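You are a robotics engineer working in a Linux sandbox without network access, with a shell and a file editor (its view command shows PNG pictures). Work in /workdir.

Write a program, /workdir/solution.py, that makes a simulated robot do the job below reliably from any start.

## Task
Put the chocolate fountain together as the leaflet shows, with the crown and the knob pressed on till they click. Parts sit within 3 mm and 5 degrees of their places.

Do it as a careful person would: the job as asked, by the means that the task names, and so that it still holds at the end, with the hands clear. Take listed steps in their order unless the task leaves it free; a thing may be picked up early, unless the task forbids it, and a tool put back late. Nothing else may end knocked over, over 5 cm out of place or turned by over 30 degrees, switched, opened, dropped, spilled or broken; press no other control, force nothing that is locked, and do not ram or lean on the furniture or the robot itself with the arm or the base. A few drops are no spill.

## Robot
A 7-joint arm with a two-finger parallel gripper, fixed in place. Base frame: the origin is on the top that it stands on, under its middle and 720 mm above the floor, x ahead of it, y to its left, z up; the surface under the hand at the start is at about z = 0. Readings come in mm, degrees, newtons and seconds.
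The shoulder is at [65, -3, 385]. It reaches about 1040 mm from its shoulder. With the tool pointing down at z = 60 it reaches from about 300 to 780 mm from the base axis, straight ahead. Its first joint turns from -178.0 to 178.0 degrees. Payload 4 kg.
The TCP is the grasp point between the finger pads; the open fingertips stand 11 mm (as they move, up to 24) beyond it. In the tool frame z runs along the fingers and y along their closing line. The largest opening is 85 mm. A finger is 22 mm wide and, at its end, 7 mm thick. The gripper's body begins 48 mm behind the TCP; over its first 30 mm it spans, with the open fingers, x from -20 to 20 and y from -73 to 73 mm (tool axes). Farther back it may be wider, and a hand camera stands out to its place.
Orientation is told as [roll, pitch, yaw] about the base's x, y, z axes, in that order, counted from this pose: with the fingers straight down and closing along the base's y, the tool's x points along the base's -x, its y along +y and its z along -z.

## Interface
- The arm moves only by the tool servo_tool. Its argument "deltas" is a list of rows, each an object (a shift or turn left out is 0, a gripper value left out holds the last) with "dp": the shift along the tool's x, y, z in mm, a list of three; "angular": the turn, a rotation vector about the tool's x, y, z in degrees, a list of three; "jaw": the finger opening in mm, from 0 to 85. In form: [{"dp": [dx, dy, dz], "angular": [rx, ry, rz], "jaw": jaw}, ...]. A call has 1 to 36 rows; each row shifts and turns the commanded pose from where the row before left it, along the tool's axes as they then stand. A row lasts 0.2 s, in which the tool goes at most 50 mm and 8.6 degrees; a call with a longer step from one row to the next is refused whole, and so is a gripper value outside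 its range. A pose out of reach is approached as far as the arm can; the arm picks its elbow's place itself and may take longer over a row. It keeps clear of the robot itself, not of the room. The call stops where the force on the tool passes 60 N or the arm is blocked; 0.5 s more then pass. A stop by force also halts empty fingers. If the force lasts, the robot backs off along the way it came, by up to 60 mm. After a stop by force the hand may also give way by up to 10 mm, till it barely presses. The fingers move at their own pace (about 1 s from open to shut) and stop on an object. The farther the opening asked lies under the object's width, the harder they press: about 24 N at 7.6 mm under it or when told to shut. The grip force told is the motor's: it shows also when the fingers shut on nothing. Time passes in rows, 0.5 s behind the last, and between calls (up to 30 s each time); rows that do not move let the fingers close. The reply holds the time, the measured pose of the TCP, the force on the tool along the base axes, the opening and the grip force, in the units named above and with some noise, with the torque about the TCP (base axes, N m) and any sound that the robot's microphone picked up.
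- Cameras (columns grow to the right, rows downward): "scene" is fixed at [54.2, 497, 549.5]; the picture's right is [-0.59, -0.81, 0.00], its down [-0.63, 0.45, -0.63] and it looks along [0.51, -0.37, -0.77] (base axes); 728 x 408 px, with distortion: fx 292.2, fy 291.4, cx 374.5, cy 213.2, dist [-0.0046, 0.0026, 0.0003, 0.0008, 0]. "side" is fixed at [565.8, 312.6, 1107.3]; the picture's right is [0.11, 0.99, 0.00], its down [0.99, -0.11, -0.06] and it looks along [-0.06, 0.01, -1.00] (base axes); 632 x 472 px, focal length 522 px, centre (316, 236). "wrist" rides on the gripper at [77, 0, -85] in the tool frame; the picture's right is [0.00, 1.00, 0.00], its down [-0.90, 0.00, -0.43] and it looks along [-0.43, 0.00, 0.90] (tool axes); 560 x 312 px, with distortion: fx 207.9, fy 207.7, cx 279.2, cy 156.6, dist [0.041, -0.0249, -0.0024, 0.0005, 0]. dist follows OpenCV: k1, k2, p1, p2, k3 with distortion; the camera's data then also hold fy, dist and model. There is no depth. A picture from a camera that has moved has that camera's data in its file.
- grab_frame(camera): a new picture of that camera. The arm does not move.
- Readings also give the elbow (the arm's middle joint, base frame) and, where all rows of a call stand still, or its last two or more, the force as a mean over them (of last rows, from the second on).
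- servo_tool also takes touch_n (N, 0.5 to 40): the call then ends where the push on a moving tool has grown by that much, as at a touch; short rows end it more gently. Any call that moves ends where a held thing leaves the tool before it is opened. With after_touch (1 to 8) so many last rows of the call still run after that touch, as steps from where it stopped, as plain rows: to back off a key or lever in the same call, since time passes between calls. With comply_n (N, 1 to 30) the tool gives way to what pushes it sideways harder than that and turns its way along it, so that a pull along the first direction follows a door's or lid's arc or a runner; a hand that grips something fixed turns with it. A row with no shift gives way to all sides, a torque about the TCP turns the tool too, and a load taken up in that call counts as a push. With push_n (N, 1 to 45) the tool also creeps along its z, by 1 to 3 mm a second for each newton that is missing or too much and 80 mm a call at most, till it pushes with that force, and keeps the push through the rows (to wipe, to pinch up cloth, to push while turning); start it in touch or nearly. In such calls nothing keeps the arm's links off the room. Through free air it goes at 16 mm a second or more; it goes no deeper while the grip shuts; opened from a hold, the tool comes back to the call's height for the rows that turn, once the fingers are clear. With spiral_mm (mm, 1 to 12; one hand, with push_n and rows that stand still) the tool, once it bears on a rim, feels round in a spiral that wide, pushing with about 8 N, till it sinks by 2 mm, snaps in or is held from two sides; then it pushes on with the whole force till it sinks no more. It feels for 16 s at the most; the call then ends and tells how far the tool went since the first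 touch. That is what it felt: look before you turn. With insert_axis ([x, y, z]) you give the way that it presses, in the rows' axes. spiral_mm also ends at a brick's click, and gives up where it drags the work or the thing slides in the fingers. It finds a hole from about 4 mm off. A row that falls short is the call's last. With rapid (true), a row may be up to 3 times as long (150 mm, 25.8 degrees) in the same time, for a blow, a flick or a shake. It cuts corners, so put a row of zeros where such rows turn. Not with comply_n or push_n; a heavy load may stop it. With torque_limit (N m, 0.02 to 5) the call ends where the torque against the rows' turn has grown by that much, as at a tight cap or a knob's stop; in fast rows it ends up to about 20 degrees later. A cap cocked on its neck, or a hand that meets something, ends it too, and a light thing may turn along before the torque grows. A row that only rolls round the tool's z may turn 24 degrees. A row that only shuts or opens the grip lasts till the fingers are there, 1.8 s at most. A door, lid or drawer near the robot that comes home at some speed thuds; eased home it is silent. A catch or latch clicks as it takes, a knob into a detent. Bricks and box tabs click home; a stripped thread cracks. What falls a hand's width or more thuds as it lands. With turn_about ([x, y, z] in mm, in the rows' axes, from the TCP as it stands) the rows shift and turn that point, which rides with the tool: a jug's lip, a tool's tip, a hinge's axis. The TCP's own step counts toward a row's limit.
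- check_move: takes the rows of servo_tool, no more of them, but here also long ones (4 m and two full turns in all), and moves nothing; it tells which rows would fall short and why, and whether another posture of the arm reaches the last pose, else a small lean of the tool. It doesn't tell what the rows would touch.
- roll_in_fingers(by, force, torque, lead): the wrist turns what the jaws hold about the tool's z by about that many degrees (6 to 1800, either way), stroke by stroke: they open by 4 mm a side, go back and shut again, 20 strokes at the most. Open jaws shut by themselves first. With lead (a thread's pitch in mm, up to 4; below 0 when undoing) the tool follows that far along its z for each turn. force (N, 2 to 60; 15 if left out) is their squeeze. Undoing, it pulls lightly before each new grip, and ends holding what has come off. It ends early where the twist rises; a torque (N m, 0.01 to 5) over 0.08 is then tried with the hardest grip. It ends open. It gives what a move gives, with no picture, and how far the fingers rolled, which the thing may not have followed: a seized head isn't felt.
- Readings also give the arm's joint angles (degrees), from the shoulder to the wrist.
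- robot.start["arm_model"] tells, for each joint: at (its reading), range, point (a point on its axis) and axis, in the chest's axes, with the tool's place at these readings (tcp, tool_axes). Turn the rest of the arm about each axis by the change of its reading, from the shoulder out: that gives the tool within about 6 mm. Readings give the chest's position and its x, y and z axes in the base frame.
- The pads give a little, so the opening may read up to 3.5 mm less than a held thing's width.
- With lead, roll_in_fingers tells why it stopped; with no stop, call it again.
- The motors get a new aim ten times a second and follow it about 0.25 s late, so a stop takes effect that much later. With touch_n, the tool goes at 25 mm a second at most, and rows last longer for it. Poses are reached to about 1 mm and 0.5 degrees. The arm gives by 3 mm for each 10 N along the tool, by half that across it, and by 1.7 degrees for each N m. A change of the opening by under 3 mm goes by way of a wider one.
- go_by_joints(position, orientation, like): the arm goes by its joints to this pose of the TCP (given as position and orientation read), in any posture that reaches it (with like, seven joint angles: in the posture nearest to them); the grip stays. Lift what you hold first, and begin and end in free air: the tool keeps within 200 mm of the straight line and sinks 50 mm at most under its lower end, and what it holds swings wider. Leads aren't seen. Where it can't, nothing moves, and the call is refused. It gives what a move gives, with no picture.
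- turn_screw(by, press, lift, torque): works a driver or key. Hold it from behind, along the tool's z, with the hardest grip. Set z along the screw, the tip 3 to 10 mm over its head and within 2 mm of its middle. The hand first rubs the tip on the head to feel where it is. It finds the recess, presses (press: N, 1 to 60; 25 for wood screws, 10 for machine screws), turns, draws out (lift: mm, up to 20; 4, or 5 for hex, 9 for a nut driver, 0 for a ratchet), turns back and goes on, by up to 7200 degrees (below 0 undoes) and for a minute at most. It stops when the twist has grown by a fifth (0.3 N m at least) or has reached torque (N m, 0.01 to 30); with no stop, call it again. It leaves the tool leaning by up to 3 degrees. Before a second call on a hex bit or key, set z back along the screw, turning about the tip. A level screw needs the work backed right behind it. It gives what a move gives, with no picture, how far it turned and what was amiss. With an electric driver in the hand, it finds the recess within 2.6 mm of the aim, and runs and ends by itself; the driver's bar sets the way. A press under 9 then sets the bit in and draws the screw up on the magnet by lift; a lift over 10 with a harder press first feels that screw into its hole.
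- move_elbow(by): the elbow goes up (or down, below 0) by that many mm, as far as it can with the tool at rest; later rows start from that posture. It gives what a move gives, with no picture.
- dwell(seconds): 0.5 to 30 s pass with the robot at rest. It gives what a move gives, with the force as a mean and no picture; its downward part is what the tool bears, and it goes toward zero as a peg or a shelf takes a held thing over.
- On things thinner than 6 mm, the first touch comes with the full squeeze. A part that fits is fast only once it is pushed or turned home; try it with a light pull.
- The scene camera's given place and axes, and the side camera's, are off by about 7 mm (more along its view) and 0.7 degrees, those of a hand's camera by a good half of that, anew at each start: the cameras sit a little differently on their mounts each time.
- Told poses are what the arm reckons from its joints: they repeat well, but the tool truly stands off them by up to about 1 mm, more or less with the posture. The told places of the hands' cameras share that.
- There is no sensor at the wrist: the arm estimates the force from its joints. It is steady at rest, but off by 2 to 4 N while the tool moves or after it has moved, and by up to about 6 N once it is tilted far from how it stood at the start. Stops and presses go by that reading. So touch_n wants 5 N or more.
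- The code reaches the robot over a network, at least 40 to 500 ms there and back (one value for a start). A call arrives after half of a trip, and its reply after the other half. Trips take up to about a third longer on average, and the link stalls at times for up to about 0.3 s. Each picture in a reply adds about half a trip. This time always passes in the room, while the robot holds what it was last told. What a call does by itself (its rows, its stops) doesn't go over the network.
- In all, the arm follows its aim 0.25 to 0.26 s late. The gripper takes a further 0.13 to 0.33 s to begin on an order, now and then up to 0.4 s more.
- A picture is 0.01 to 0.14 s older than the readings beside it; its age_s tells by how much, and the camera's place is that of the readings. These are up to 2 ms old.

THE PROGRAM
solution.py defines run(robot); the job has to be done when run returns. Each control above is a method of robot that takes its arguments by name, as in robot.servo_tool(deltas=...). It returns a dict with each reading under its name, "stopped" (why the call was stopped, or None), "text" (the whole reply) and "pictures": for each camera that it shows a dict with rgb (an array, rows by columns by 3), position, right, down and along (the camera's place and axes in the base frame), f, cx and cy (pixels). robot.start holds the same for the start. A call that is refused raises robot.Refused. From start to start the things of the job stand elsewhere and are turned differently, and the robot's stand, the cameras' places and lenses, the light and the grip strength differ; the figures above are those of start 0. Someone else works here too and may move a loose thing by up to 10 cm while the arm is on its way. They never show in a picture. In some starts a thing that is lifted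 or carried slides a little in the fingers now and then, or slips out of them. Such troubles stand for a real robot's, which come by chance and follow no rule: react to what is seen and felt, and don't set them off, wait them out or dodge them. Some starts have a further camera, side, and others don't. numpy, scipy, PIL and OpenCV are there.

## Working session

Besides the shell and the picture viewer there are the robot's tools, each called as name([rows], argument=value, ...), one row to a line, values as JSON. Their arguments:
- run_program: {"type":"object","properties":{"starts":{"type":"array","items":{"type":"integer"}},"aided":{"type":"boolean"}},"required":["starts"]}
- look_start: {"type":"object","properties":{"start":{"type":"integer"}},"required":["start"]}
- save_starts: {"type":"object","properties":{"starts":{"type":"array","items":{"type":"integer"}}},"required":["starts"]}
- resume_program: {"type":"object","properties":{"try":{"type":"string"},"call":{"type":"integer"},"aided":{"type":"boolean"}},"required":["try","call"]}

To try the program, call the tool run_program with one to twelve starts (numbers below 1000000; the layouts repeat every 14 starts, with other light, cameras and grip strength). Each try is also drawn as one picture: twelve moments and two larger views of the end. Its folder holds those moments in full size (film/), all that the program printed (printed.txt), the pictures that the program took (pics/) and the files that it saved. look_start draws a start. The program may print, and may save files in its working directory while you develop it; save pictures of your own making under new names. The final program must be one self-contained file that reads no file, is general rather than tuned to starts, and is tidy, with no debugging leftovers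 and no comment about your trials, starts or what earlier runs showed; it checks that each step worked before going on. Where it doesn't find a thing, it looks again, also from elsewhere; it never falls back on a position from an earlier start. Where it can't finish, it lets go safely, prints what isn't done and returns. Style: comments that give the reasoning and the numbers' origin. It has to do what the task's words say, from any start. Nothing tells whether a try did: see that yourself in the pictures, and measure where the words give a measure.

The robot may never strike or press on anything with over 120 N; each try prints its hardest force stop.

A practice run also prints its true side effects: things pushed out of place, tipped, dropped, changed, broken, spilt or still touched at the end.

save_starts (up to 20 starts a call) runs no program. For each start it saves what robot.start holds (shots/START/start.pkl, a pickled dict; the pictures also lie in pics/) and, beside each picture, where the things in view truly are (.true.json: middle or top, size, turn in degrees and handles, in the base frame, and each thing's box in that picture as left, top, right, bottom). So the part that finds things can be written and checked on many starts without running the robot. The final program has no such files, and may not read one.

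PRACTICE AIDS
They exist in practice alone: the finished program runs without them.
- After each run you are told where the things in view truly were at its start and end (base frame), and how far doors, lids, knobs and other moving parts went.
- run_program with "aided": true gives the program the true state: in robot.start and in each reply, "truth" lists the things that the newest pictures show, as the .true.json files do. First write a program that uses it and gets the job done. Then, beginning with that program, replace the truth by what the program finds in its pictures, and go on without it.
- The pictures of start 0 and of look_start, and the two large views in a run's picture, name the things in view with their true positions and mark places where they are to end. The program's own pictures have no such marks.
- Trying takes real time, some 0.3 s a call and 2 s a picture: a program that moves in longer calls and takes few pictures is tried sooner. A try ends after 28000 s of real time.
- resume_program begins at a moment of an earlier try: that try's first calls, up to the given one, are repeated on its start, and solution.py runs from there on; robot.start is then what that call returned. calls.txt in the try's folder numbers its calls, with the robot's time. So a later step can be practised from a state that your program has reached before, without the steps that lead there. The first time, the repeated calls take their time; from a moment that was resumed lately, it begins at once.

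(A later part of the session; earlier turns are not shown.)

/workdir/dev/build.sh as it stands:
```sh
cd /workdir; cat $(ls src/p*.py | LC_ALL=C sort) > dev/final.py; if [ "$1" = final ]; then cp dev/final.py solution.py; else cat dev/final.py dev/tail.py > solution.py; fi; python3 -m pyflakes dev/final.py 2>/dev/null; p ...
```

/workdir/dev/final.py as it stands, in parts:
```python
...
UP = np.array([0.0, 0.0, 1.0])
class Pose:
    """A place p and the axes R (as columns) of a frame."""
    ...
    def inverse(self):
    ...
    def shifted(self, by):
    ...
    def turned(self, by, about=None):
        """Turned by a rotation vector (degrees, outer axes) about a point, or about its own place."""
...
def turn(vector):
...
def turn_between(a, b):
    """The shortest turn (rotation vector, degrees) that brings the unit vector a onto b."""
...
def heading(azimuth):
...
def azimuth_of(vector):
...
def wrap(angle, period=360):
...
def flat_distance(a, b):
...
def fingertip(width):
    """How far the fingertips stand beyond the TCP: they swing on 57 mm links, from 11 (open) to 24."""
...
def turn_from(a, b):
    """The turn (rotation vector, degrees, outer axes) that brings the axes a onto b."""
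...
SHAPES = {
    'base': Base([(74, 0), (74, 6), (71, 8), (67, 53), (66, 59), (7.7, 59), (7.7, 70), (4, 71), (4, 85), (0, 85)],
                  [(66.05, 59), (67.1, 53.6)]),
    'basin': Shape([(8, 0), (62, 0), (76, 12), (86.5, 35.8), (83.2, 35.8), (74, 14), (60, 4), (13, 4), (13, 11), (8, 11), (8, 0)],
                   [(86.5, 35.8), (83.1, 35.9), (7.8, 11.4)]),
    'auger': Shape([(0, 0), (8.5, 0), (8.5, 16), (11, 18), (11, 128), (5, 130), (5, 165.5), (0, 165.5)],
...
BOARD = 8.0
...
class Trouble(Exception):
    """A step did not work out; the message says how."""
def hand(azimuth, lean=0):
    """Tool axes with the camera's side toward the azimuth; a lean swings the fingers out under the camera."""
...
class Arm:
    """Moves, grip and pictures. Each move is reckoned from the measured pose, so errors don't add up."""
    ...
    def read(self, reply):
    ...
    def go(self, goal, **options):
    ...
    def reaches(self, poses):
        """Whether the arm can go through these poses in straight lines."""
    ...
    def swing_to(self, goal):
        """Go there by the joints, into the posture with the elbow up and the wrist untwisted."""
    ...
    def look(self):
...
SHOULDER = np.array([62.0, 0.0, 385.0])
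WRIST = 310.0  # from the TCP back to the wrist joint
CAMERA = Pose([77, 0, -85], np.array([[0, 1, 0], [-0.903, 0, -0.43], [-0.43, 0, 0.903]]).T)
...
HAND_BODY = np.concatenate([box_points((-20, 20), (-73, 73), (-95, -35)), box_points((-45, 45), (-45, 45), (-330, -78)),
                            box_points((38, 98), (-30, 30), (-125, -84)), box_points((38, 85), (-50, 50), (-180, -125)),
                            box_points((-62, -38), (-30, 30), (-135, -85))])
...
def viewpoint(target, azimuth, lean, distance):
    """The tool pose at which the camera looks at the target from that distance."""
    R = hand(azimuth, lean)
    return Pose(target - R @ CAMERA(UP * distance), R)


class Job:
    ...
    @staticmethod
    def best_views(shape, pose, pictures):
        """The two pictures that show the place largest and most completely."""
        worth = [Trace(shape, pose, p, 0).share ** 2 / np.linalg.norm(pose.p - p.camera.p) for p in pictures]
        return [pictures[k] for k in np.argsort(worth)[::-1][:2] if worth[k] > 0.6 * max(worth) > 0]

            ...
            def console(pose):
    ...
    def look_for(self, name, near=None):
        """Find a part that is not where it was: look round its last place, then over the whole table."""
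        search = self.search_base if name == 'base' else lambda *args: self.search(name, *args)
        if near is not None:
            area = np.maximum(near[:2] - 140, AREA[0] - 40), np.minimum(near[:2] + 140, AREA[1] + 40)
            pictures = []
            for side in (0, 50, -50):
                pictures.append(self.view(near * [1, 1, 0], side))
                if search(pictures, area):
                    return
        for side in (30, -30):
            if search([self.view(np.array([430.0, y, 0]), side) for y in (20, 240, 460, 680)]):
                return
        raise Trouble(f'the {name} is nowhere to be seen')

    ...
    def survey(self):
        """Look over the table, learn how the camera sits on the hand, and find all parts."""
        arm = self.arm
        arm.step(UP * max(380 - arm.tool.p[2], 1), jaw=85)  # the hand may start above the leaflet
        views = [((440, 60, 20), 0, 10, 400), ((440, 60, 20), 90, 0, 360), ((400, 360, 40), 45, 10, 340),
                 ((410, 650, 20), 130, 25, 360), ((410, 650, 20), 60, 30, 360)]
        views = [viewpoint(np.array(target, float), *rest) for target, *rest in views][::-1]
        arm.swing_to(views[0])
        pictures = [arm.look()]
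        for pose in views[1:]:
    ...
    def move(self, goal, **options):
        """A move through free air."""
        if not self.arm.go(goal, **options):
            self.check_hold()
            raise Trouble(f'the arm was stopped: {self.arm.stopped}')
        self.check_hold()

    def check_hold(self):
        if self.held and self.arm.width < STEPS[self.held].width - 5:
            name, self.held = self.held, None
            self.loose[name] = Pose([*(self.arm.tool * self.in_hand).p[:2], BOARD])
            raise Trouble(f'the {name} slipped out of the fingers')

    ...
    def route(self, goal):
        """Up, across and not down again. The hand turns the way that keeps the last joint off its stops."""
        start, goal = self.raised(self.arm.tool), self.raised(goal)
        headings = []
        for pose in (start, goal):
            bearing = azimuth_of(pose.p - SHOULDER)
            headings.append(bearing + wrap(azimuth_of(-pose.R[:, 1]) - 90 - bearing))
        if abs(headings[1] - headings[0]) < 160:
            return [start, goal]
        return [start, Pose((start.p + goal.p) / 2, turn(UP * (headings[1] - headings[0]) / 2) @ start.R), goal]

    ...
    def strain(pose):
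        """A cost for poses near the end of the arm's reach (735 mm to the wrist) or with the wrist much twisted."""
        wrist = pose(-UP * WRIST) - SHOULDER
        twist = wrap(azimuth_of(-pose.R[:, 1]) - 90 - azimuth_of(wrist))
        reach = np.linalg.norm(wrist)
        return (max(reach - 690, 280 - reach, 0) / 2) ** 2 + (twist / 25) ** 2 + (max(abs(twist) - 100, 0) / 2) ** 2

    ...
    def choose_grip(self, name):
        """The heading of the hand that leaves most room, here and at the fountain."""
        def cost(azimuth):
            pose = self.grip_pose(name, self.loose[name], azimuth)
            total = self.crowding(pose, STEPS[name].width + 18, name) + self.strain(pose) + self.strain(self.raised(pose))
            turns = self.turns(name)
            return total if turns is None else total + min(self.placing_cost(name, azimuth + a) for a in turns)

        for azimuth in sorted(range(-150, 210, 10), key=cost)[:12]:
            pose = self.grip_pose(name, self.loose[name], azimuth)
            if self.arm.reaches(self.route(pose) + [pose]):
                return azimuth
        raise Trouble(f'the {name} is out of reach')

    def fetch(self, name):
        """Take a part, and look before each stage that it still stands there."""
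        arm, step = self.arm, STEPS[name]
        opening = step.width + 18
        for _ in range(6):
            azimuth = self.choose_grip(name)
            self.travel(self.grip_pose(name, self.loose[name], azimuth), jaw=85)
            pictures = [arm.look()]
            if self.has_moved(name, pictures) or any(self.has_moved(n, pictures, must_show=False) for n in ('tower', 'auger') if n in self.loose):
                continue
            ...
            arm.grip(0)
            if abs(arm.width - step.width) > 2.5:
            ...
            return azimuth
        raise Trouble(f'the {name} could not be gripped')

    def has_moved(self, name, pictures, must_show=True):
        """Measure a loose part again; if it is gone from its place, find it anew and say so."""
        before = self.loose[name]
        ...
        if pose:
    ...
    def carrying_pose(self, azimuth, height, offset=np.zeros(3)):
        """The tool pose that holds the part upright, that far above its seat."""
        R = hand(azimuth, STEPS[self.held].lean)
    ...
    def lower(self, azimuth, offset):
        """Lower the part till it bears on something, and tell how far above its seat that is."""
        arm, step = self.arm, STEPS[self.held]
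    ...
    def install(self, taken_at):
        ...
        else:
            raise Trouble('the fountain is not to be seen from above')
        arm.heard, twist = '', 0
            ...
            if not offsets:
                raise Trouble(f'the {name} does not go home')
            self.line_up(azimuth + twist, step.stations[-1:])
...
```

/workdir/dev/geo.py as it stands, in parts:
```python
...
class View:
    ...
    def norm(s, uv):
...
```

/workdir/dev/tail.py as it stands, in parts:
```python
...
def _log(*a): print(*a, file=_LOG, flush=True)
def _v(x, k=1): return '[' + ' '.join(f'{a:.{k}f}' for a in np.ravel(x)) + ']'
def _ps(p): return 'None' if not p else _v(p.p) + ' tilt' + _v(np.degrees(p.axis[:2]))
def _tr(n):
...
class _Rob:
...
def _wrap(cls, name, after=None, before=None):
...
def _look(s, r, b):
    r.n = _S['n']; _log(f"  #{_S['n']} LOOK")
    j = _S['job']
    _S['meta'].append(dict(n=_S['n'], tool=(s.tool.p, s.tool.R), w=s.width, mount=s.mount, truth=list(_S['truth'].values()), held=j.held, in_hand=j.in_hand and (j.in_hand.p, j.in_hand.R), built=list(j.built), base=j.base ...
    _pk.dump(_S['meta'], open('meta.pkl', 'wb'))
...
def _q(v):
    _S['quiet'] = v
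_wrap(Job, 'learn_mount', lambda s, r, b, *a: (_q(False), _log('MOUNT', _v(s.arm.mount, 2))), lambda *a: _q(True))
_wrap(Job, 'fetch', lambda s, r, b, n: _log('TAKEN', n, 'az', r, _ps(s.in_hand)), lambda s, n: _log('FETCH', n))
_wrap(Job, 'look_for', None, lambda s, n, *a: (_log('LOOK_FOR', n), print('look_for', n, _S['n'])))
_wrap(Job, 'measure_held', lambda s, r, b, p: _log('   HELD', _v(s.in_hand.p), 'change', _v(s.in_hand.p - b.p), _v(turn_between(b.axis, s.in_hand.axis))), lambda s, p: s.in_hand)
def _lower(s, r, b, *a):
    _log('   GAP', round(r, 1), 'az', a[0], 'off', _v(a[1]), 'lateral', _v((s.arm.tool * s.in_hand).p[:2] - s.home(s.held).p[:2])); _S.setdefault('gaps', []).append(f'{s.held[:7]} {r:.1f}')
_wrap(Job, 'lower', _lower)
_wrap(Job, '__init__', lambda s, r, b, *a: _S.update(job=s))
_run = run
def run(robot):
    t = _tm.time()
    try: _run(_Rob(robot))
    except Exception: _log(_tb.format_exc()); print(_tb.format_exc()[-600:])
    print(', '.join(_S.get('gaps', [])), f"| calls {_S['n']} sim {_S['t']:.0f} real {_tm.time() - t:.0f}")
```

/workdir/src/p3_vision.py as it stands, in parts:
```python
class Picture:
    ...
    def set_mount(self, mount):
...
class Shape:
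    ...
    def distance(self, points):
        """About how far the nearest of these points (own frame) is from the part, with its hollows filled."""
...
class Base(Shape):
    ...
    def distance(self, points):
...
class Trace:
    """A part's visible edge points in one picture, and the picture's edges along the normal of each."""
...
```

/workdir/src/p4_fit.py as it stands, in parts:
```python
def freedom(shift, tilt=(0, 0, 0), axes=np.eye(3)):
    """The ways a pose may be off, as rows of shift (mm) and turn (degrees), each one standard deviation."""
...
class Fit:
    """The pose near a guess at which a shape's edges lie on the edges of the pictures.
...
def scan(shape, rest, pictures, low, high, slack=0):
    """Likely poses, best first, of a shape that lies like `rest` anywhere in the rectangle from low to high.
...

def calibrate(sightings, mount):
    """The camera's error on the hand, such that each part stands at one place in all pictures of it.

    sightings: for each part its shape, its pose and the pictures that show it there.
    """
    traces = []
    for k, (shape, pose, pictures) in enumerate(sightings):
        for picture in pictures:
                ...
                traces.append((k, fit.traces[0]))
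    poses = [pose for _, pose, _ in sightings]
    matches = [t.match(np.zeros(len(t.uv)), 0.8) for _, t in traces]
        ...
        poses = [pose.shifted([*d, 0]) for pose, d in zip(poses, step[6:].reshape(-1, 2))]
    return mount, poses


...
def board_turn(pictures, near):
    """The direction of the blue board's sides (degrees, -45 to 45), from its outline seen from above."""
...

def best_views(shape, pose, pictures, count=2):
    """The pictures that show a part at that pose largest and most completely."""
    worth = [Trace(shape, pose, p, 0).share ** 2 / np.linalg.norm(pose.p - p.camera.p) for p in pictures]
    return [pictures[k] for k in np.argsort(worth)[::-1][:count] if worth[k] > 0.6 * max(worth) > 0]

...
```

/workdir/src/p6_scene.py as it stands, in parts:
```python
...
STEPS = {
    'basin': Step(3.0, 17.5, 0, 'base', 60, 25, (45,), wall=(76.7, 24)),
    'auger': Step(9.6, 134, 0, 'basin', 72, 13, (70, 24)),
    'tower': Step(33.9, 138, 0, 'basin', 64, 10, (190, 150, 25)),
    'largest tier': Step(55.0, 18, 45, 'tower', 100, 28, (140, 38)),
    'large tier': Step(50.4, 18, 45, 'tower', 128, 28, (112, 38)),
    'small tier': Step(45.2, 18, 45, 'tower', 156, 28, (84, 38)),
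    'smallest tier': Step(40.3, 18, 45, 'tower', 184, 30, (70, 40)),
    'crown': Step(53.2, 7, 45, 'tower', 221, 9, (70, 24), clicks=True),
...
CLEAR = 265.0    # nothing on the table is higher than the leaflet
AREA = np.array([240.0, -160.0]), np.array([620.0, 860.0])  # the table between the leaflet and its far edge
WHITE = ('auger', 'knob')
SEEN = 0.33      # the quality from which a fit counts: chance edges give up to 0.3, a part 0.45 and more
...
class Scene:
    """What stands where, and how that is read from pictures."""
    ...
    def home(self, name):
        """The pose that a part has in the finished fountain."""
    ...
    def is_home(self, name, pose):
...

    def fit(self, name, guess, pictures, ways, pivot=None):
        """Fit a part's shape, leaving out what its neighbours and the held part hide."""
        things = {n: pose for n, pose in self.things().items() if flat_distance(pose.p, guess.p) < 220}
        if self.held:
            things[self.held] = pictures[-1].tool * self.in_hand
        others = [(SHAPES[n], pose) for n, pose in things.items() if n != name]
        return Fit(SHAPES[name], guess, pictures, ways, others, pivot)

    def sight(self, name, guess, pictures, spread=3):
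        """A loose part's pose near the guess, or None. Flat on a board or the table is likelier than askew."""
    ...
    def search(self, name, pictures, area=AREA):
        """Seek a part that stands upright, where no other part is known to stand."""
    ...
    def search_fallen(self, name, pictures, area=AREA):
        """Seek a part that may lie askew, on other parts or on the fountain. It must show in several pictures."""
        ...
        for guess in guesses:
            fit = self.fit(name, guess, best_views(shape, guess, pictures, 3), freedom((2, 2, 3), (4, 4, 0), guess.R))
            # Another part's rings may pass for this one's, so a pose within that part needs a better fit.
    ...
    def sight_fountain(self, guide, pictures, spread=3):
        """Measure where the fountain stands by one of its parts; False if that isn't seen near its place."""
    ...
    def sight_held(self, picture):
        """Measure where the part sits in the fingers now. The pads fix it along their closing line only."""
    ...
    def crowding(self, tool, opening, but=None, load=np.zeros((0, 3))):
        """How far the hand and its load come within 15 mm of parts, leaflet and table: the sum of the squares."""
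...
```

```bash
cd /workdir; python3 - <<'E'
p='/workdir/src/p4_fit.py'; s=open(p).read()
s=s.replace('''def best_views(shape, pose, pictures, count=2):
    """The pictures that show a part at that pose largest and most completely."""''','''def best_views(shape, pose, pictures):
    """The one or two pictures that show a part at that pose largest and most completely."""''').replace("[::-1][:count]","[::-1][:2]")
open(p,'w').write(s)
p='/workdir/src/p6_scene.py'; s=open(p).read()
s=s.replace("best_views(shape, guess, pictures, 3), freedom((2, 2, 3)","pictures, freedom((2, 2, 4)")
open(p,'w').write(s)
E
cat > src/p7_job.py <<'E'


def viewpoint(target, azimuth, lean, distance):
    """The tool pose at which the camera looks at the target from that distance."""
    R = hand(azimuth, lean)
    return Pose(target - R @ CAMERA(UP * distance), R)


def grip_pose(name, pose, azimuth):
    """The tool pose that takes a part at that pose, with the camera's side toward the azimuth."""
    step = STEPS[name]
    radius, slant = step.wall
    R = hand(azimuth, step.lean) @ turn([-slant, 0, 0])
    # A leaning hand takes the part with the lower corner of its pads, 7 mm from their middle.
    tip = UP * step.hold + heading(azimuth + 90) * radius
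    grip = Pose(tip - R @ [-7 * (step.lean > 30), 0, fingertip(step.width)], R)
    return Pose(pose.p, turn(turn_between(UP, pose.axis))) * grip


def holding(in_hand, place, azimuth):
    """The tool pose that holds a part upright with its underside at that place."""
    R = hand(azimuth)
    R = turn(turn_between(R @ in_hand.axis, UP)) @ R
    return Pose(place - R @ in_hand.p, R)


def backed_off(grip, by):
    """A grip's pose drawn back upward in the plane of the pads, so that they pass along the part."""
    way = UP - grip.R[:, 1] * grip.R[2, 1]
    return grip.shifted(by * way / np.linalg.norm(way))


def strain(pose):
    """A cost for poses near the end of the arm's reach (735 mm to the wrist) or with the wrist much twisted."""
    wrist = pose(-UP * WRIST) - SHOULDER
    twist = wrap(azimuth_of(-pose.R[:, 1]) - 90 - azimuth_of(wrist))
    reach = np.linalg.norm(wrist)
    return (max(reach - 690, 280 - reach, 0) / 2) ** 2 + (twist / 25) ** 2 + (max(abs(twist) - 100, 0) / 2) ** 2


AZIMUTHS = range(-150, 210, 10)
PLAY = 18  # the fingers open this much wider than a part, to pass it on both sides


class Job:
    def __init__(self, robot):
        self.arm, self.scene = Arm(robot), Scene()
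        self.mishaps = (Trouble, robot.Refused)
        self.rack = {}       # where each part stood at first: flat and free once it is taken
        self.board = 0.0     # the direction of the blue board, and so of the square peg that the auger stands on
        self.taken_at = 0.0  # the hand's azimuth when it took the part

    # ------------------------------------------------------------------ getting about

    def feel(self, goal, **options):
        """A move that may end at a touch. Tells whether it got to the goal."""
        arm, scene = self.arm, self.scene
        arrived = arm.go(goal, **options)
        name = scene.held
        if name and ('left the tool' in (arm.stopped or '') or arm.width < max(STEPS[name].width - 5, 1)):
            scene.loose[name], scene.held = Pose([*(arm.tool * scene.in_hand).p[:2], BOARD]), None
            arm.grip(STEPS[name].width + PLAY)  # the fingers may have shut on the tower instead
            raise Trouble(f'the {name} slipped out of the fingers')
        return arrived

    def move(self, goal, **options):
        """A move through free air."""
        if not self.feel(goal, **options):
            raise Trouble(f'the arm was stopped: {self.arm.stopped}')

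    def load(self):
        """Points on the held part, in the tool frame."""
        scene = self.scene
        return scene.in_hand(SHAPES[scene.held].skin) if scene.held else np.zeros((0, 3))

    def raised(self, pose, height=CLEAR - 12):
        """The pose, lifted till the hand and its load are above that height: by default, above the fountain."""
        lowest = min(pose(np.r_[HAND_BODY, self.load()])[:, 2].min(), pose.p[2] - 25)
        return pose.shifted(UP * max(height - lowest, 0))

    def route(self, goal, height=CLEAR - 12):
        """Up, across and not down again. The hand turns the way that keeps the last joint off its stops."""
        start, goal = self.raised(self.arm.tool, height), self.raised(goal, height)
        headings = []
        for pose in (start, goal):
            bearing = azimuth_of(pose.p - SHOULDER)
            headings.append(bearing + wrap(azimuth_of(-pose.R[:, 1]) - 90 - bearing))
        if abs(headings[1] - headings[0]) < 160:
            return [start, goal]
        return [start, Pose((start.p + goal.p) / 2, turn(UP * (headings[1] - headings[0]) / 2) @ start.R), goal]

    def is_free(self, route):
        poses = [a.turned(s * turn_from(a.R, b.R)).shifted(s * (b.p - a.p))
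                 for a, b in zip(route, route[1:]) for s in np.linspace(0, 1, 20)]
        return not any(self.scene.crowding(pose, self.arm.width, load=self.load()) for pose in poses)

    def travel(self, goal, jaw=None):
        """Go to above the goal. A part is carried no higher than need be, so that it can't fall far."""
        route = self.route(goal)
        if self.scene.held:
            route = next(filter(self.is_free, (self.route(goal, height) for height in range(110, 250, 30))), route)
        pace = 32 if self.scene.held else 48
        if route[0].p[2] > self.arm.tool.p[2] + 3:
            self.move(route[0], pace=pace)
        for pose in route[1:]:
            self.move(pose, pace=pace, jaw=jaw)

    def look_from(self, pose):
        """A picture from that pose, or from as little above it as there is room."""
        while self.scene.crowding(pose, 85, load=self.load()) and pose.p[2] < self.raised(pose).p[2]:
            pose = pose.shifted(UP * 20)
        self.travel(pose, jaw=None if self.scene.held else 85)
        if self.arm.tool.p[2] > pose.p[2] + 3:
            self.move(pose)
        return self.arm.look()

    # ------------------------------------------------------------------ finding things

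    def survey(self):
        """Look over the table, learn how the camera sits on the hand, and find all parts."""
        arm, scene = self.arm, self.scene
        arm.step(UP * max(380 - arm.tool.p[2], 1), jaw=85)  # the hand may start above the leaflet
        views = [((410, 650, 20), 60, 30, 360), ((410, 650, 20), 130, 25, 360), ((400, 360, 40), 45, 10, 340),
                 ((440, 60, 20), 90, 0, 360), ((440, 60, 20), 0, 10, 400)]
        views = [viewpoint(np.array(target, float), *rest) for target, *rest in views]
        arm.swing_to(views[0])
        pictures = [arm.look()]
        for pose in views[1:]:
            self.travel(pose)
            pictures.append(arm.look())
        # The large rings can be told apart even before the camera's place is known.
        rings = ('basin', 'largest tier', 'large tier', 'small tier')
        self.learn_mount([(SHAPES[name], pose) for name in rings
                          for _, pose in scan(SHAPES[name], Pose(UP * BOARD), pictures, *AREA, slack=4)[:1]], pictures)
        # Larger parts first: the places they take are then ruled out for the smaller ones.
        for name in (*rings, 'base', 'tower', 'smallest tier', 'crown', 'knob', 'auger'):
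            if not scene.search(name, pictures):
                self.look_for(name)
        self.board = board_turn(pictures, scene.loose['auger'].p)
        self.rack = dict(scene.loose)
        # From afar a shift of the camera looks like a turn; close views with the hand turned part the two.
        pictures += [self.look_from(Pose(scene.loose['basin'].p + UP * 95, hand(azimuth))) for azimuth in (-75, 15, 105)]
        self.learn_mount([(SHAPES[name], pose) for name, pose in scene.loose.items() if name not in WHITE], pictures)

    def learn_mount(self, sightings, pictures):
        for _ in range(2):
            self.arm.mount, sightings = calibrate(sightings, pictures, self.arm.mount)
            for picture in pictures:
                picture.set_mount(self.arm.mount)

    def look_over(self, place, aside=0, twist=0):
        """A picture of a place on the table from high above, and from so many mm to the side."""
        place, bearing = place * [1, 1, 0], azimuth_of(place - SHOULDER)
        far = flat_distance(place, SHOULDER)
        pose = viewpoint(place, bearing + twist, np.clip((far - 450) / 10, 10, 35), 380)
        return self.look_from(self.raised(pose.shifted(heading(bearing + 90) * aside)))

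    def look_for(self, name, near=None):
        """Find a part that is not where it was: look round its last place, then over the whole table."""
        if near is not None and self.look_round(name, near):
            return
        for twist in (25, -25):
            pictures = [self.look_over(np.array([430.0, y, 0]), twist=twist) for y in range(-20, 800, 150)]
            if self.scene.search(name, pictures):
                return
            if name != 'base' and self.scene.base and self.scene.search_fallen(name, pictures):
                if self.look_round(name, self.scene.loose[name].p):
                    return
        raise Trouble(f'the {name} is nowhere to be seen')

    def look_round(self, name, near):
        """Three views side by side, so that heights can be told. A part is moved or bounces 140 mm at most."""
        pictures = [self.look_over(near, aside) for aside in (-110, 0, 110)]
        area = near[:2] - 140, near[:2] + 140
        return self.scene.search(name, pictures, area) if name == 'base' else self.scene.search_fallen(name, pictures, area)

    def inspect_fountain(self):
        """Measure the fountain from close above: its axis by the widest part, its turn by the console."""
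        scene = self.scene
        for _ in range(3):
            pictures = [self.look_from(Pose(scene.base([25, 0, 160]), hand(azimuth_of(scene.base.R[:, 0]))))]
            if scene.sight_fountain('basin' if scene.built else 'base', pictures):
                scene.sight_fountain('base', pictures, spread=0.2)
                return
            self.look_for('base', scene.base.p)
        raise Trouble('the fountain is not to be seen from above')

    def has_moved(self, name, pictures):
        """Measure a loose part again; if it is gone from its place, find it anew and say so."""
        scene = self.scene
        before = scene.loose[name]
        pose = scene.sight(name, before, pictures[-1:])
        if pose is None:
            self.look_for(name, before.p)
            return True
        scene.loose[name] = len(pictures) > 1 and scene.sight(name, pose, pictures, 1) or pose
        return flat_distance(pose.p, before.p) > 8

    # ------------------------------------------------------------------ taking a part

    def placing_azimuths(self, name, taken_at):
        """Round parts go on at any azimuth; the auger's square socket must meet the shaft."""
        if name != 'auger':
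            return AZIMUTHS
        return taken_at + wrap(azimuth_of(self.scene.base.R[:, 0]) - self.board, 90) + np.array([0, -90, 90])

    def placing_cost(self, name, in_hand, azimuth):
        scene, step = self.scene, STEPS[name]
        pose = holding(in_hand, scene.home(name).p, azimuth)
        cost = scene.crowding(pose, step.width + PLAY, name) + strain(pose) + strain(pose.shifted(UP * step.stations[0]))
        if name in ('basin', 'auger', 'knob'):  # keep the console in view
            cost += (wrap(azimuth - azimuth_of(scene.base.R[:, 0])) / 5) ** 2
        return cost

    def choose_azimuth(self, name):
        """The hand's azimuth for taking a part that leaves most room and is within reach."""
        pose = self.scene.loose[name]

        def cost(azimuth):
            grip = grip_pose(name, pose, azimuth)
            total = self.scene.crowding(grip, STEPS[name].width + PLAY, name) + strain(grip) + strain(self.raised(grip))
            if name == 'auger':
                total += min(self.placing_cost(name, grip.inverse() * pose, a) for a in self.placing_azimuths(name, azimuth))
            return total

        for azimuth in sorted(AZIMUTHS, key=cost)[:12]:
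            grip = grip_pose(name, pose, azimuth)
            if self.arm.reaches(self.route(grip) + [grip]):
                return azimuth
        raise Trouble(f'the {name} is out of reach')

    def fetch(self, name):
        """Take a part, and look before each stage that it still stands there."""
        arm, scene, step = self.arm, self.scene, STEPS[name]
        for attempt in range(6):
            azimuth = self.choose_azimuth(name)

            def grip(back=0):
                return backed_off(grip_pose(name, scene.loose[name], azimuth), back)

            self.travel(grip(50), jaw=85)
            pictures = [arm.look()]
            # The two tall parts could have been moved into the hand's way.
            tall = [n for n in ('tower', 'auger') if not attempt and n != name and scene.in_plain_view(n, pictures[0])]
            if any(self.has_moved(n, pictures) for n in (name, *tall)):
                continue
            self.move(grip(50), jaw=step.width + PLAY)
            pictures = [arm.look()]
            if self.has_moved(name, pictures):
                continue
            if not (self.feel(grip(12), pace=10, touch=10) and self.feel(grip(), pace=5, touch=10)):
                self.move(backed_off(arm.tool, 30))
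                continue
            pictures.append(arm.look())
            if self.has_moved(name, pictures):
                continue
            if np.linalg.norm(grip().p - arm.tool.p) > 1.2:
                self.feel(grip(), pace=3, touch=10)
            arm.grip(0)
            if abs(arm.width - step.width) > 2.5:
                arm.grip(step.width + PLAY)
                continue
            in_hand = arm.tool.inverse() * scene.loose[name]
            in_hand.p[1] = grip().inverse()(scene.loose.pop(name).p)[1]  # the fingers have pushed it to their middle
            scene.held, scene.in_hand, self.taken_at = name, in_hand, azimuth
            self.move(arm.tool.shifted(UP * 25), pace=8)
            return
        raise Trouble(f'the {name} could not be gripped')

    def let_go(self):
        """Let go of a part that stands on something, and draw the hand back."""
        arm, scene = self.arm, self.scene
        self.move(arm.tool.shifted(UP * 2.5))  # take the load off, so that the fingers don't drag the part
        arm.grip(STEPS[scene.held].width + PLAY)
        scene.loose[scene.held], scene.held = arm.tool * scene.in_hand, None
        self.move(backed_off(arm.tool, 60), pace=15)

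    def put_back(self):
        """Set the held part down where it stood at first."""
        scene = self.scene
        opening = STEPS[scene.held].width + PLAY
        poses = [holding(scene.in_hand, self.rack[scene.held].p, azimuth) for azimuth in AZIMUTHS]
        pose = min(poses, key=lambda p: scene.crowding(p, opening) + strain(p) + strain(self.raised(p)))
        self.travel(pose.shifted(UP * 45))
        if self.feel(pose.shifted(UP * 45), pace=25, touch=10):
            self.feel(pose.shifted(-UP * 15), pace=5, touch=7)
        self.let_go()

    # ------------------------------------------------------------------ putting it in its place

    def over_seat(self, azimuth, height, offset=np.zeros(3)):
        """The tool pose that holds the part upright, that far above its seat."""
        scene = self.scene
        return holding(scene.in_hand, scene.home(scene.held).p + UP * height + offset, azimuth)

    def line_up(self, azimuth, stations):
        """Come down station by station, looking at the part and at its place."""
        scene, name = self.scene, self.scene.held
        for height in stations:
            first = height == STEPS[name].stations[0]
            if not self.feel(self.over_seat(azimuth, height), pace=25, touch=None if first else 8):
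                self.move(self.arm.tool.shifted(UP * 8))
            pictures, before = [self.arm.look()], scene.base
            scene.sight_held(pictures[0])
            if name == 'basin':  # it hides the base but for the console's tip, which is enough for a check
                seen = scene.sight_fountain('base', pictures) and flat_distance(scene.base.p, before.p) < 5
                scene.base = before
            else:
                seen = any(scene.sight_fountain(guide, pictures, 2) for guide in (STEPS[name].guide, 'basin'))
            if name == 'auger':
                scene.sight_fountain('base', pictures, spread=0.2)
            if first and not seen:
                raise Trouble('the fountain is not where it was')

    def lower(self, azimuth, offset):
        """Lower the part till it bears on something, and tell how far above its seat that is."""
        arm, scene, step = self.arm, self.scene, STEPS[self.scene.held]
        free = self.feel(self.over_seat(azimuth, step.enters + 5, offset), pace=4, touch=7)
        for height in (3.5, 2):  # joints stick a little: each correction on the way down takes out most of the rest
            goal = self.over_seat(azimuth, step.enters + height, offset)
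            if free and flat_distance(goal.p, arm.tool.p) > 0.35:
                free = self.feel(goal, touch=7)
        # 7 N is just above the noise of the force reading; a catch takes 12 N. The arm gives 0.3 mm a newton.
        if free and self.feel(self.over_seat(azimuth, -8, offset), pace=3, touch=12 if step.clicks else 7):
            raise Trouble(f'the {scene.held} met nothing at its place')
        gap = (arm.tool * scene.in_hand).p[2] - scene.home(scene.held).p[2]
        if not self.is_fast(scene.held) and gap < step.enters - 2:  # started, but not clicked: press harder
            self.feel(arm.tool.shifted(-UP * (gap + 6)), pace=2, touch=10)
            gap = (arm.tool * scene.in_hand).p[2] - scene.home(scene.held).p[2]
        return gap

    def is_fast(self, name):
        """Whether a part that has to click has been heard to do so."""
        return not STEPS[name].clicks or 'snap' in self.arm.heard or 'click' in self.arm.heard

    def install(self):
        """Bring the held part to its place, let go of it there and look whether it stays."""
        arm, scene, name = self.arm, self.scene, self.scene.held
        step = STEPS[name]
        azimuth = min(self.placing_azimuths(name, self.taken_at), key=lambda a: self.placing_cost(name, scene.in_hand, a))
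        self.travel(self.over_seat(azimuth, step.stations[0]))
        self.line_up(azimuth, step.stations)
        # If it rests on a rim, look again and try again, then 1 and 2 mm to each side.
        offsets = [np.zeros(3)] * 2 + [r * heading(azimuth + a) for r in (1, 2) for a in (0, 180, 90, 270)]
        twist, twists = 0, [9, -9, 18, -18, 27, -27, 36, -36, 45]
        while True:
            gap = self.lower(azimuth + twist, offsets[0])
            if gap < 2.5 and self.is_fast(name):
                break
            if name == 'auger' and gap < step.enters - 1.5 and twists:  # in the socket's mouth, but not square to it
                twist = twists.pop(0)
            else:
                offsets.pop(0)
            self.move(arm.tool.shifted(UP * (step.stations[-1] - min(gap, step.enters) + 2)), pace=6)
            if not offsets:
                raise Trouble(f'the {name} does not go home')
            self.line_up(azimuth + twist, step.stations[-1:])
        self.let_go()
        fit = scene.fit(name, scene.home(name), [arm.look()], freedom((1.2, 1.2, 1), (1, 1, 0)))
        if fit.quality < SEEN:
            raise Trouble(f'the {name} is not to be seen at its place')
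        scene.loose[name] = fit.pose

    def fit_part(self, name):
        """Fit one part. After a mishap, find out anew where the fountain and the part are, and try again."""
        scene = self.scene
        self.arm.heard, reason = '', None
        for _ in range(6):
            try:
                if reason:
                    if scene.held not in (None, 'auger'):  # the auger hides nothing, and can't stand by itself
                        self.put_back()
                    self.inspect_fountain()
                    if not scene.held:
                        self.look_for(name, scene.loose[name].p)
                if scene.held or not (scene.is_home(name, scene.loose[name]) and self.is_fast(name)):
                    if not scene.held:
                        self.fetch(name)
                    self.install()
                if scene.is_home(name, scene.loose[name]):
                    del scene.loose[name]
                    scene.built.append(name)
                    return
                raise Trouble(f'the {name} does not sit right')
            except self.mishaps as mishap:
                reason = mishap
                print(f'{name}: {mishap}')
        raise Trouble(reason)

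    def run(self):
        try:
            self.survey()
            self.inspect_fountain()
            for name in STEPS:
                self.fit_part(name)
        except self.mishaps as mishap:
            print(f'Giving up: {mishap}. Not fitted:', ', '.join(n for n in STEPS if n not in self.scene.built))
        try:
            if self.scene.held:
                self.put_back()
            self.move(self.raised(self.arm.tool))
        except self.mishaps as mishap:
            self.arm.grip(85)
            print(f'The hand is not clear: {mishap}')


def run(robot):
    Job(robot).run()
E
python3 - <<'E'
p='/workdir/src/p6_scene.py'; s=open(p).read()
s=s.replace('''    def fit(self, name, guess, pictures, ways, pivot=None):
        """Fit a part's shape, leaving out what its neighbours and the held part hide."""
        things = {n: pose for n, pose in self.things().items() if flat_distance(pose.p, guess.p) < 220}
        if self.held:
            things[self.held] = pictures[-1].tool * self.in_hand
        others = [(SHAPES[n], pose) for n, pose in things.items() if n != name]
        return Fit(SHAPES[name], guess, pictures, ways, others, pivot)
''','''    def neighbours(self, name, near, picture):
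        """The shapes and poses of what may hide a part near that place."""
        things = {n: pose for n, pose in self.things().items() if flat_distance(pose.p, near) < 220}
        if self.held:
            things[self.held] = picture.tool * self.in_hand
        return [(SHAPES[n], pose) for n, pose in things.items() if n != name]

    def in_plain_view(self, name, picture):
        pose = self.loose.get(name)
        return pose and Trace(SHAPES[name], pose, picture, 0, self.neighbours(name, pose.p, picture)).share > 0.8

    def fit(self, name, guess, pictures, ways, pivot=None):
        return Fit(SHAPES[name], guess, pictures, ways, self.neighbours(name, guess.p, pictures[-1]), pivot)
''')
open(p,'w').write(s)
p='/workdir/src/p4_fit.py'; s=open(p).read()
s=s.replace("def calibrate(sightings, mount):","def calibrate(sightings, pictures, mount):")
s=s.replace("    sightings: for each part its shape, its pose and the pictures that show it there.","    sightings: for each part its shape and its pose; they are given back with the poses corrected.")
s=s.replace("for k, (shape, pose, pictures) in enumerate(sightings):","for k, (shape, pose) in enumerate(sightings):")
s=s.replace("poses = [pose for _, pose, _ in sightings]","poses = [pose for _, pose in sightings]")
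s=s.replace("    return mount, poses\n","    return mount, [(shape, pose) for (shape, _), pose in zip(sightings, poses)]\n")
open(p,'w').write(s)
p='/workdir/dev/tail.py'; s=open(p).read()
s=s.replace("    j = _S['job']\n","    j = _S['job'].scene\n")
s=s[:s.index("_wrap(Job, 'learn_mount'")]+'''_wrap(Job, 'learn_mount', lambda s, r, b, *a: (_q(False), _log('MOUNT', _v(s.arm.mount, 2))), lambda *a: _q(True))
_wrap(Scene, 'search_fallen', lambda s, r, b, n, *a: (_q(False), _log('FALLEN', n, r, _ps(s.loose.get(n)), _tr(n))), lambda *a: _q(True))
_wrap(Job, 'fetch', lambda s, r, b, n: _log('TAKEN', n, 'az', s.taken_at, _ps(s.scene.in_hand)), lambda s, n: _log('FETCH', n))
_wrap(Job, 'look_for', None, lambda s, n, *a: (_log('LOOK_FOR', n), print('look_for', n, _S['n'])))
_wrap(Job, 'inspect_fountain', None, lambda s: _log('INSPECT'))
_wrap(Job, 'put_back', None, lambda s: _log('PUT_BACK'))
_wrap(Trouble, '__init__', lambda s, r, b, m: _log('TROUBLE', m))
def _held(s, r, b, p):
    _log('   HELD', _v(s.in_hand.p), 'change', _v(s.in_hand.p - b.p), _v(turn_between(b.axis, s.in_hand.axis)))
    if np.linalg.norm(s.in_hand.p - b.p) > 2.5: _S.setdefault('gaps', []).append(f'(slid {np.linalg.norm(s.in_hand.p - b.p):.0f})')
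_wrap(Scene, 'sight_held', _held, lambda s, p: s.in_hand)
def _lower(s, r, b, *a):
    c = s.scene
    _log('   GAP', round(r, 1), 'az', a[0], 'off', _v(a[1]), 'lateral', _v((s.arm.tool * c.in_hand).p[:2] - c.home(c.held).p[:2])); _S.setdefault('gaps', []).append(f'{c.held[0]}{r:.0f}')
_wrap(Job, 'lower', _lower)
_wrap(Job, '__init__', lambda s, r, b, *a: _S.update(job=s))
_run = run
def run(robot):
    t = _tm.time()
    try: _run(_Rob(robot))
    except Exception: _log(_tb.format_exc()); print(_tb.format_exc()[-600:])
    print(' '.join(_S.get('gaps', [])), f"| calls {_S['n']} sim {_S['t']:.0f}")
'''
open(p,'w').write(s)
E
bash dev/build.sh; cat dev/fake.py | head -60
```

```text
1147 dev/final.py
# offline smoke test: kinematic robot that returns the nearest recorded picture pose is not possible; just exercise the planners
exec(open('/workdir/dev/final.py').read())
import json,glob,time
TN = {'base':'chocolate fountain base','basin':'fountain basin','auger':'fountain auger','tower':'fountain tower','largest tier':'largest fountain tier','large tier':'large fountain tier','small tier':'small fountain tier','smallest tier':'smallest fountain tier','crown':'fountain crown','knob':'control knob'}
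class R:
    start={'position':[400,300,330],'orientation':[0,0,0],'width':85}
    def check_move(s,deltas): return {}
for s in range(14):
    T={}
    for f in glob.glob(f'/workdir/shots/{s}/pics/*.true.json'):
        for t in json.load(open(f))['things']: T[t['name']]=t
    if any(v not in T for v in TN.values()): print(s,'missing'); continue
    j=Job(R()); t0=time.time()
    for n,v in TN.items():
        c=np.array(T[v]['centre'],float); c[2]=BOARD
        if n=='base': y=T[v]['yaw']-90; j.base=Pose((c-32*heading(y))*[1,1,0],turn(UP*y))
        else: j.loose[n]=Pose(c)
    j.board=T[TN['auger']]['yaw']-90; out=[]
    for n in STEPS:
        a=j.choose_grip(n); p=j.grip_pose(n,j.loose[n],a); c=j.crowding(p,STEPS[n].width+18,n); st=j.strain(p); del j.loose[n]
        tu=j.turns(n); b=min(range(-150,210,10) if tu is None else [a+x for x in tu],key=lambda x:j.placing_cost(n,x))
        out.append(f"{a}({c:.0f},{st:.0f})>{b:.0f}({j.placing_cost(n,b):.0f})"); j.built.append(n)
    print(s,' '.join(out),round(time.time()-t0,1))
```

```bash
cd /workdir; python3 - <<'E'
p='/workdir/src/p7_job.py'; s=open(p).read()
s=s.replace("""        if name in ('basin', 'auger', 'knob'):  # keep the console in view
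            cost += (wrap(azimuth - azimuth_of(scene.base.R[:, 0])) / 5) ** 2
""","""        if name in ('basin', 'auger', 'knob'):  # keep the console in view; the basin is held 60 degrees aside
            cost += (wrap(azimuth + 60 * (name == 'basin') - azimuth_of(scene.base.R[:, 0])) / 5) ** 2
""")
open(p,'w').write(s)
E
bash dev/build.sh; cat > dev/fake.py <<'E'
exec(open('/workdir/dev/final.py').read())
import json,glob,time
TN = {'base':'chocolate fountain base','basin':'fountain basin','auger':'fountain auger','tower':'fountain tower','largest tier':'largest fountain tier','large tier':'large fountain tier','small tier':'small fountain tier','smallest tier':'smallest fountain tier','crown':'fountain crown','knob':'control knob'}
class R:
    start={'position':[400,300,330],'orientation':[0,0,0],'width':85}; Refused=KeyError
    def check_move(s,deltas): return {}
for s in range(14):
    T={}
    for f in glob.glob(f'/workdir/shots/{s}/pics/*.true.json'):
        for t in json.load(open(f))['things']: T[t['name']]=t
    if any(v not in T for v in TN.values()): print(s,'missing'); continue
    j=Job(R()); c_=j.scene; t0=time.time()
    for n,v in TN.items():
        c=np.array(T[v]['centre'],float); c[2]=BOARD
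        if n=='base': y=T[v]['yaw']-90; c_.base=Pose((c-32*heading(y))*[1,1,0],turn(UP*y))
        else: c_.loose[n]=Pose(c)
    j.board=T[TN['auger']]['yaw']-90; out=[]
    for n in STEPS:
        a=j.choose_azimuth(n); p=grip_pose(n,c_.loose[n],a); c=c_.crowding(p,STEPS[n].width+18,n); st=strain(p); ih=p.inverse()*c_.loose.pop(n)
        b=min(j.placing_azimuths(n,a),key=lambda x:j.placing_cost(n,ih,x))
        c_.held,c_.in_hand=n,ih; j.arm.tool=p.shifted(UP*25); j.arm.width=STEPS[n].width; g=j.over_seat(b,STEPS[n].stations[0])
        h=next((h for h in range(110,250,30) if j.is_free(j.route(g,h))),253); c_.held=None
        out.append(f"{a}({c:.0f},{st:.0f})>{b:.0f}({j.placing_cost(n,ih,b):.0f})h{h}"); c_.built.append(n)
    print(s,' '.join(out[:4]+out[-2:]),round(time.time()-t0,1))
E
python3 dev/fake.py
```

```text
1147 dev/final.py
0 20(0,1)>-60(43)h110 0(0,0)>-9(11)h110 0(0,0)>50(0)h253 120(0,9)>90(232)h253 40(0,4)>20(10)h110 20(0,0)>-10(140)h110 1.6
1 20(0,1)>-70(115)h110 10(0,0)>-23(19)h110 -10(0,0)>50(0)h253 140(0,15)>30(221)h253 40(0,4)>50(0)h110 20(0,0)>-30(146)h110 1.6
2 20(0,1)>-60(50)h110 10(0,0)>-12(13)h110 0(0,0)>50(0)h253 130(0,11)>70(222)h253 40(0,4)>60(3)h110 20(0,0)>-20(143)h110 1.6
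3 20(0,1)>-60(71)h110 10(0,0)>-3(8)h110 0(0,0)>50(0)h253 130(0,11)>30(220)h253 50(0,6)>40(1)h110 20(0,0)>0(139)h110 1.6
4 20(0,1)>-70(113)h110 10(0,0)>-25(18)h110 0(0,0)>50(0)h253 150(39,25)>60(220)h253 40(0,4)>50(0)h110 20(0,0)>-30(146)h110 1.6
5 20(0,1)>-60(146)h110 10(0,0)>-10(17)h110 0(0,0)>50(0)h230 150(184,19)>60(219)h253 40(0,4)>50(0)h110 20(0,0)>-20(145)h110 1.6
6 20(0,1)>-70(256)h110 10(0,0)>-6(13)h110 0(0,0)>50(0)h230 150(7,30)>50(217)h253 40(0,4)>50(0)h110 20(0,0)>-10(142)h110 1.6
7 20(0,1)>-30(21)h110 0(0,0)>27(2)h110 0(0,0)>50(0)h253 120(0,9)>80(228)h253 40(0,4)>20(8)h110 20(0,0)>30(135)h110 1.5
8 20(0,1)>-60(44)h110 0(0,0)>4(6)h110 0(0,0)>50(0)h253 150(0,27)>30(220)h253 40(0,4)>60(2)h110 20(0,0)>10(138)h110 1.5
9 20(0,1)>-40(26)h110 10(0,0)>24(4)h110 0(0,0)>50(0)h253 110(0,6)>90(233)h253 40(0,4)>80(11)h110 20(0,0)>20(136)h110 1.5
10 20(0,1)>-20(44)h110 0(0,0)>13(3)h110 0(0,0)>40(0)h253 120(1,9)>60(221)h253 40(0,4)>30(2)h110 20(0,0)>20(137)h110 1.6
11 20(1,1)>-50(38)h110 0(0,0)>-3(10)h110 0(0,0)>50(0)h253 160(332,86)>80(225)h253 40(0,4)>70(4)h110 20(0,0)>0(139)h110 1.6
12 20(0,1)>-80(354)h110 10(0,0)>-23(19)h110 -10(0,0)>50(0)h230 60(46,0)>50(217)h253 40(0,4)>50(0)h110 20(0,0)>-30(146)h110 1.5
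13 20(0,1)>-50(36)h110 10(0,0)>0(8)h110 0(0,0)>50(0)h253 120(1,9)>80(231)h253 50(0,7)>20(9)h110 20(0,0)>0(139)h110 1.6
```

```bash
cd /workdir; sed -i 's/turn(\[-slant, 0, 0\])/turn([slant, 0, 0])/; s/heading(azimuth + 90) \* radius/heading(azimuth - 90) * radius/; s/wrap(azimuth + 60 \* (name/wrap(azimuth - 60 * (name/' src/p7_job.py; bash dev/build.sh; python3 dev/fake.py | cut -c1-30
```

```text
1147 dev/final.py
0 -20(0,0)>50(2)h110 0(0,0)>-9
1 -20(0,0)>30(0)h110 10(0,0)>-
2 -20(0,0)>40(1)h110 10(0,0)>-
3 -20(0,0)>50(3)h110 10(0,0)>-
4 -20(0,0)>30(0)h110 10(0,0)>-
5 -20(0,0)>40(0)h110 10(0,0)>-
6 -20(0,0)>40(2)h110 10(0,0)>-
7 -10(0,1)>90(11)h110 0(0,0)>2
8 -20(0,1)>60(4)h110 0(0,0)>4(
9 -10(0,1)>70(8)h110 10(0,0)>2
10 -20(0,0)>70(7)h110 0(0,0)>1
11 -10(0,1)>60(3)h110 0(0,0)>-
12 -10(0,1)>30(0)h110 10(0,0)>
13 -20(0,0)>60(4)h110 10(0,0)>
```

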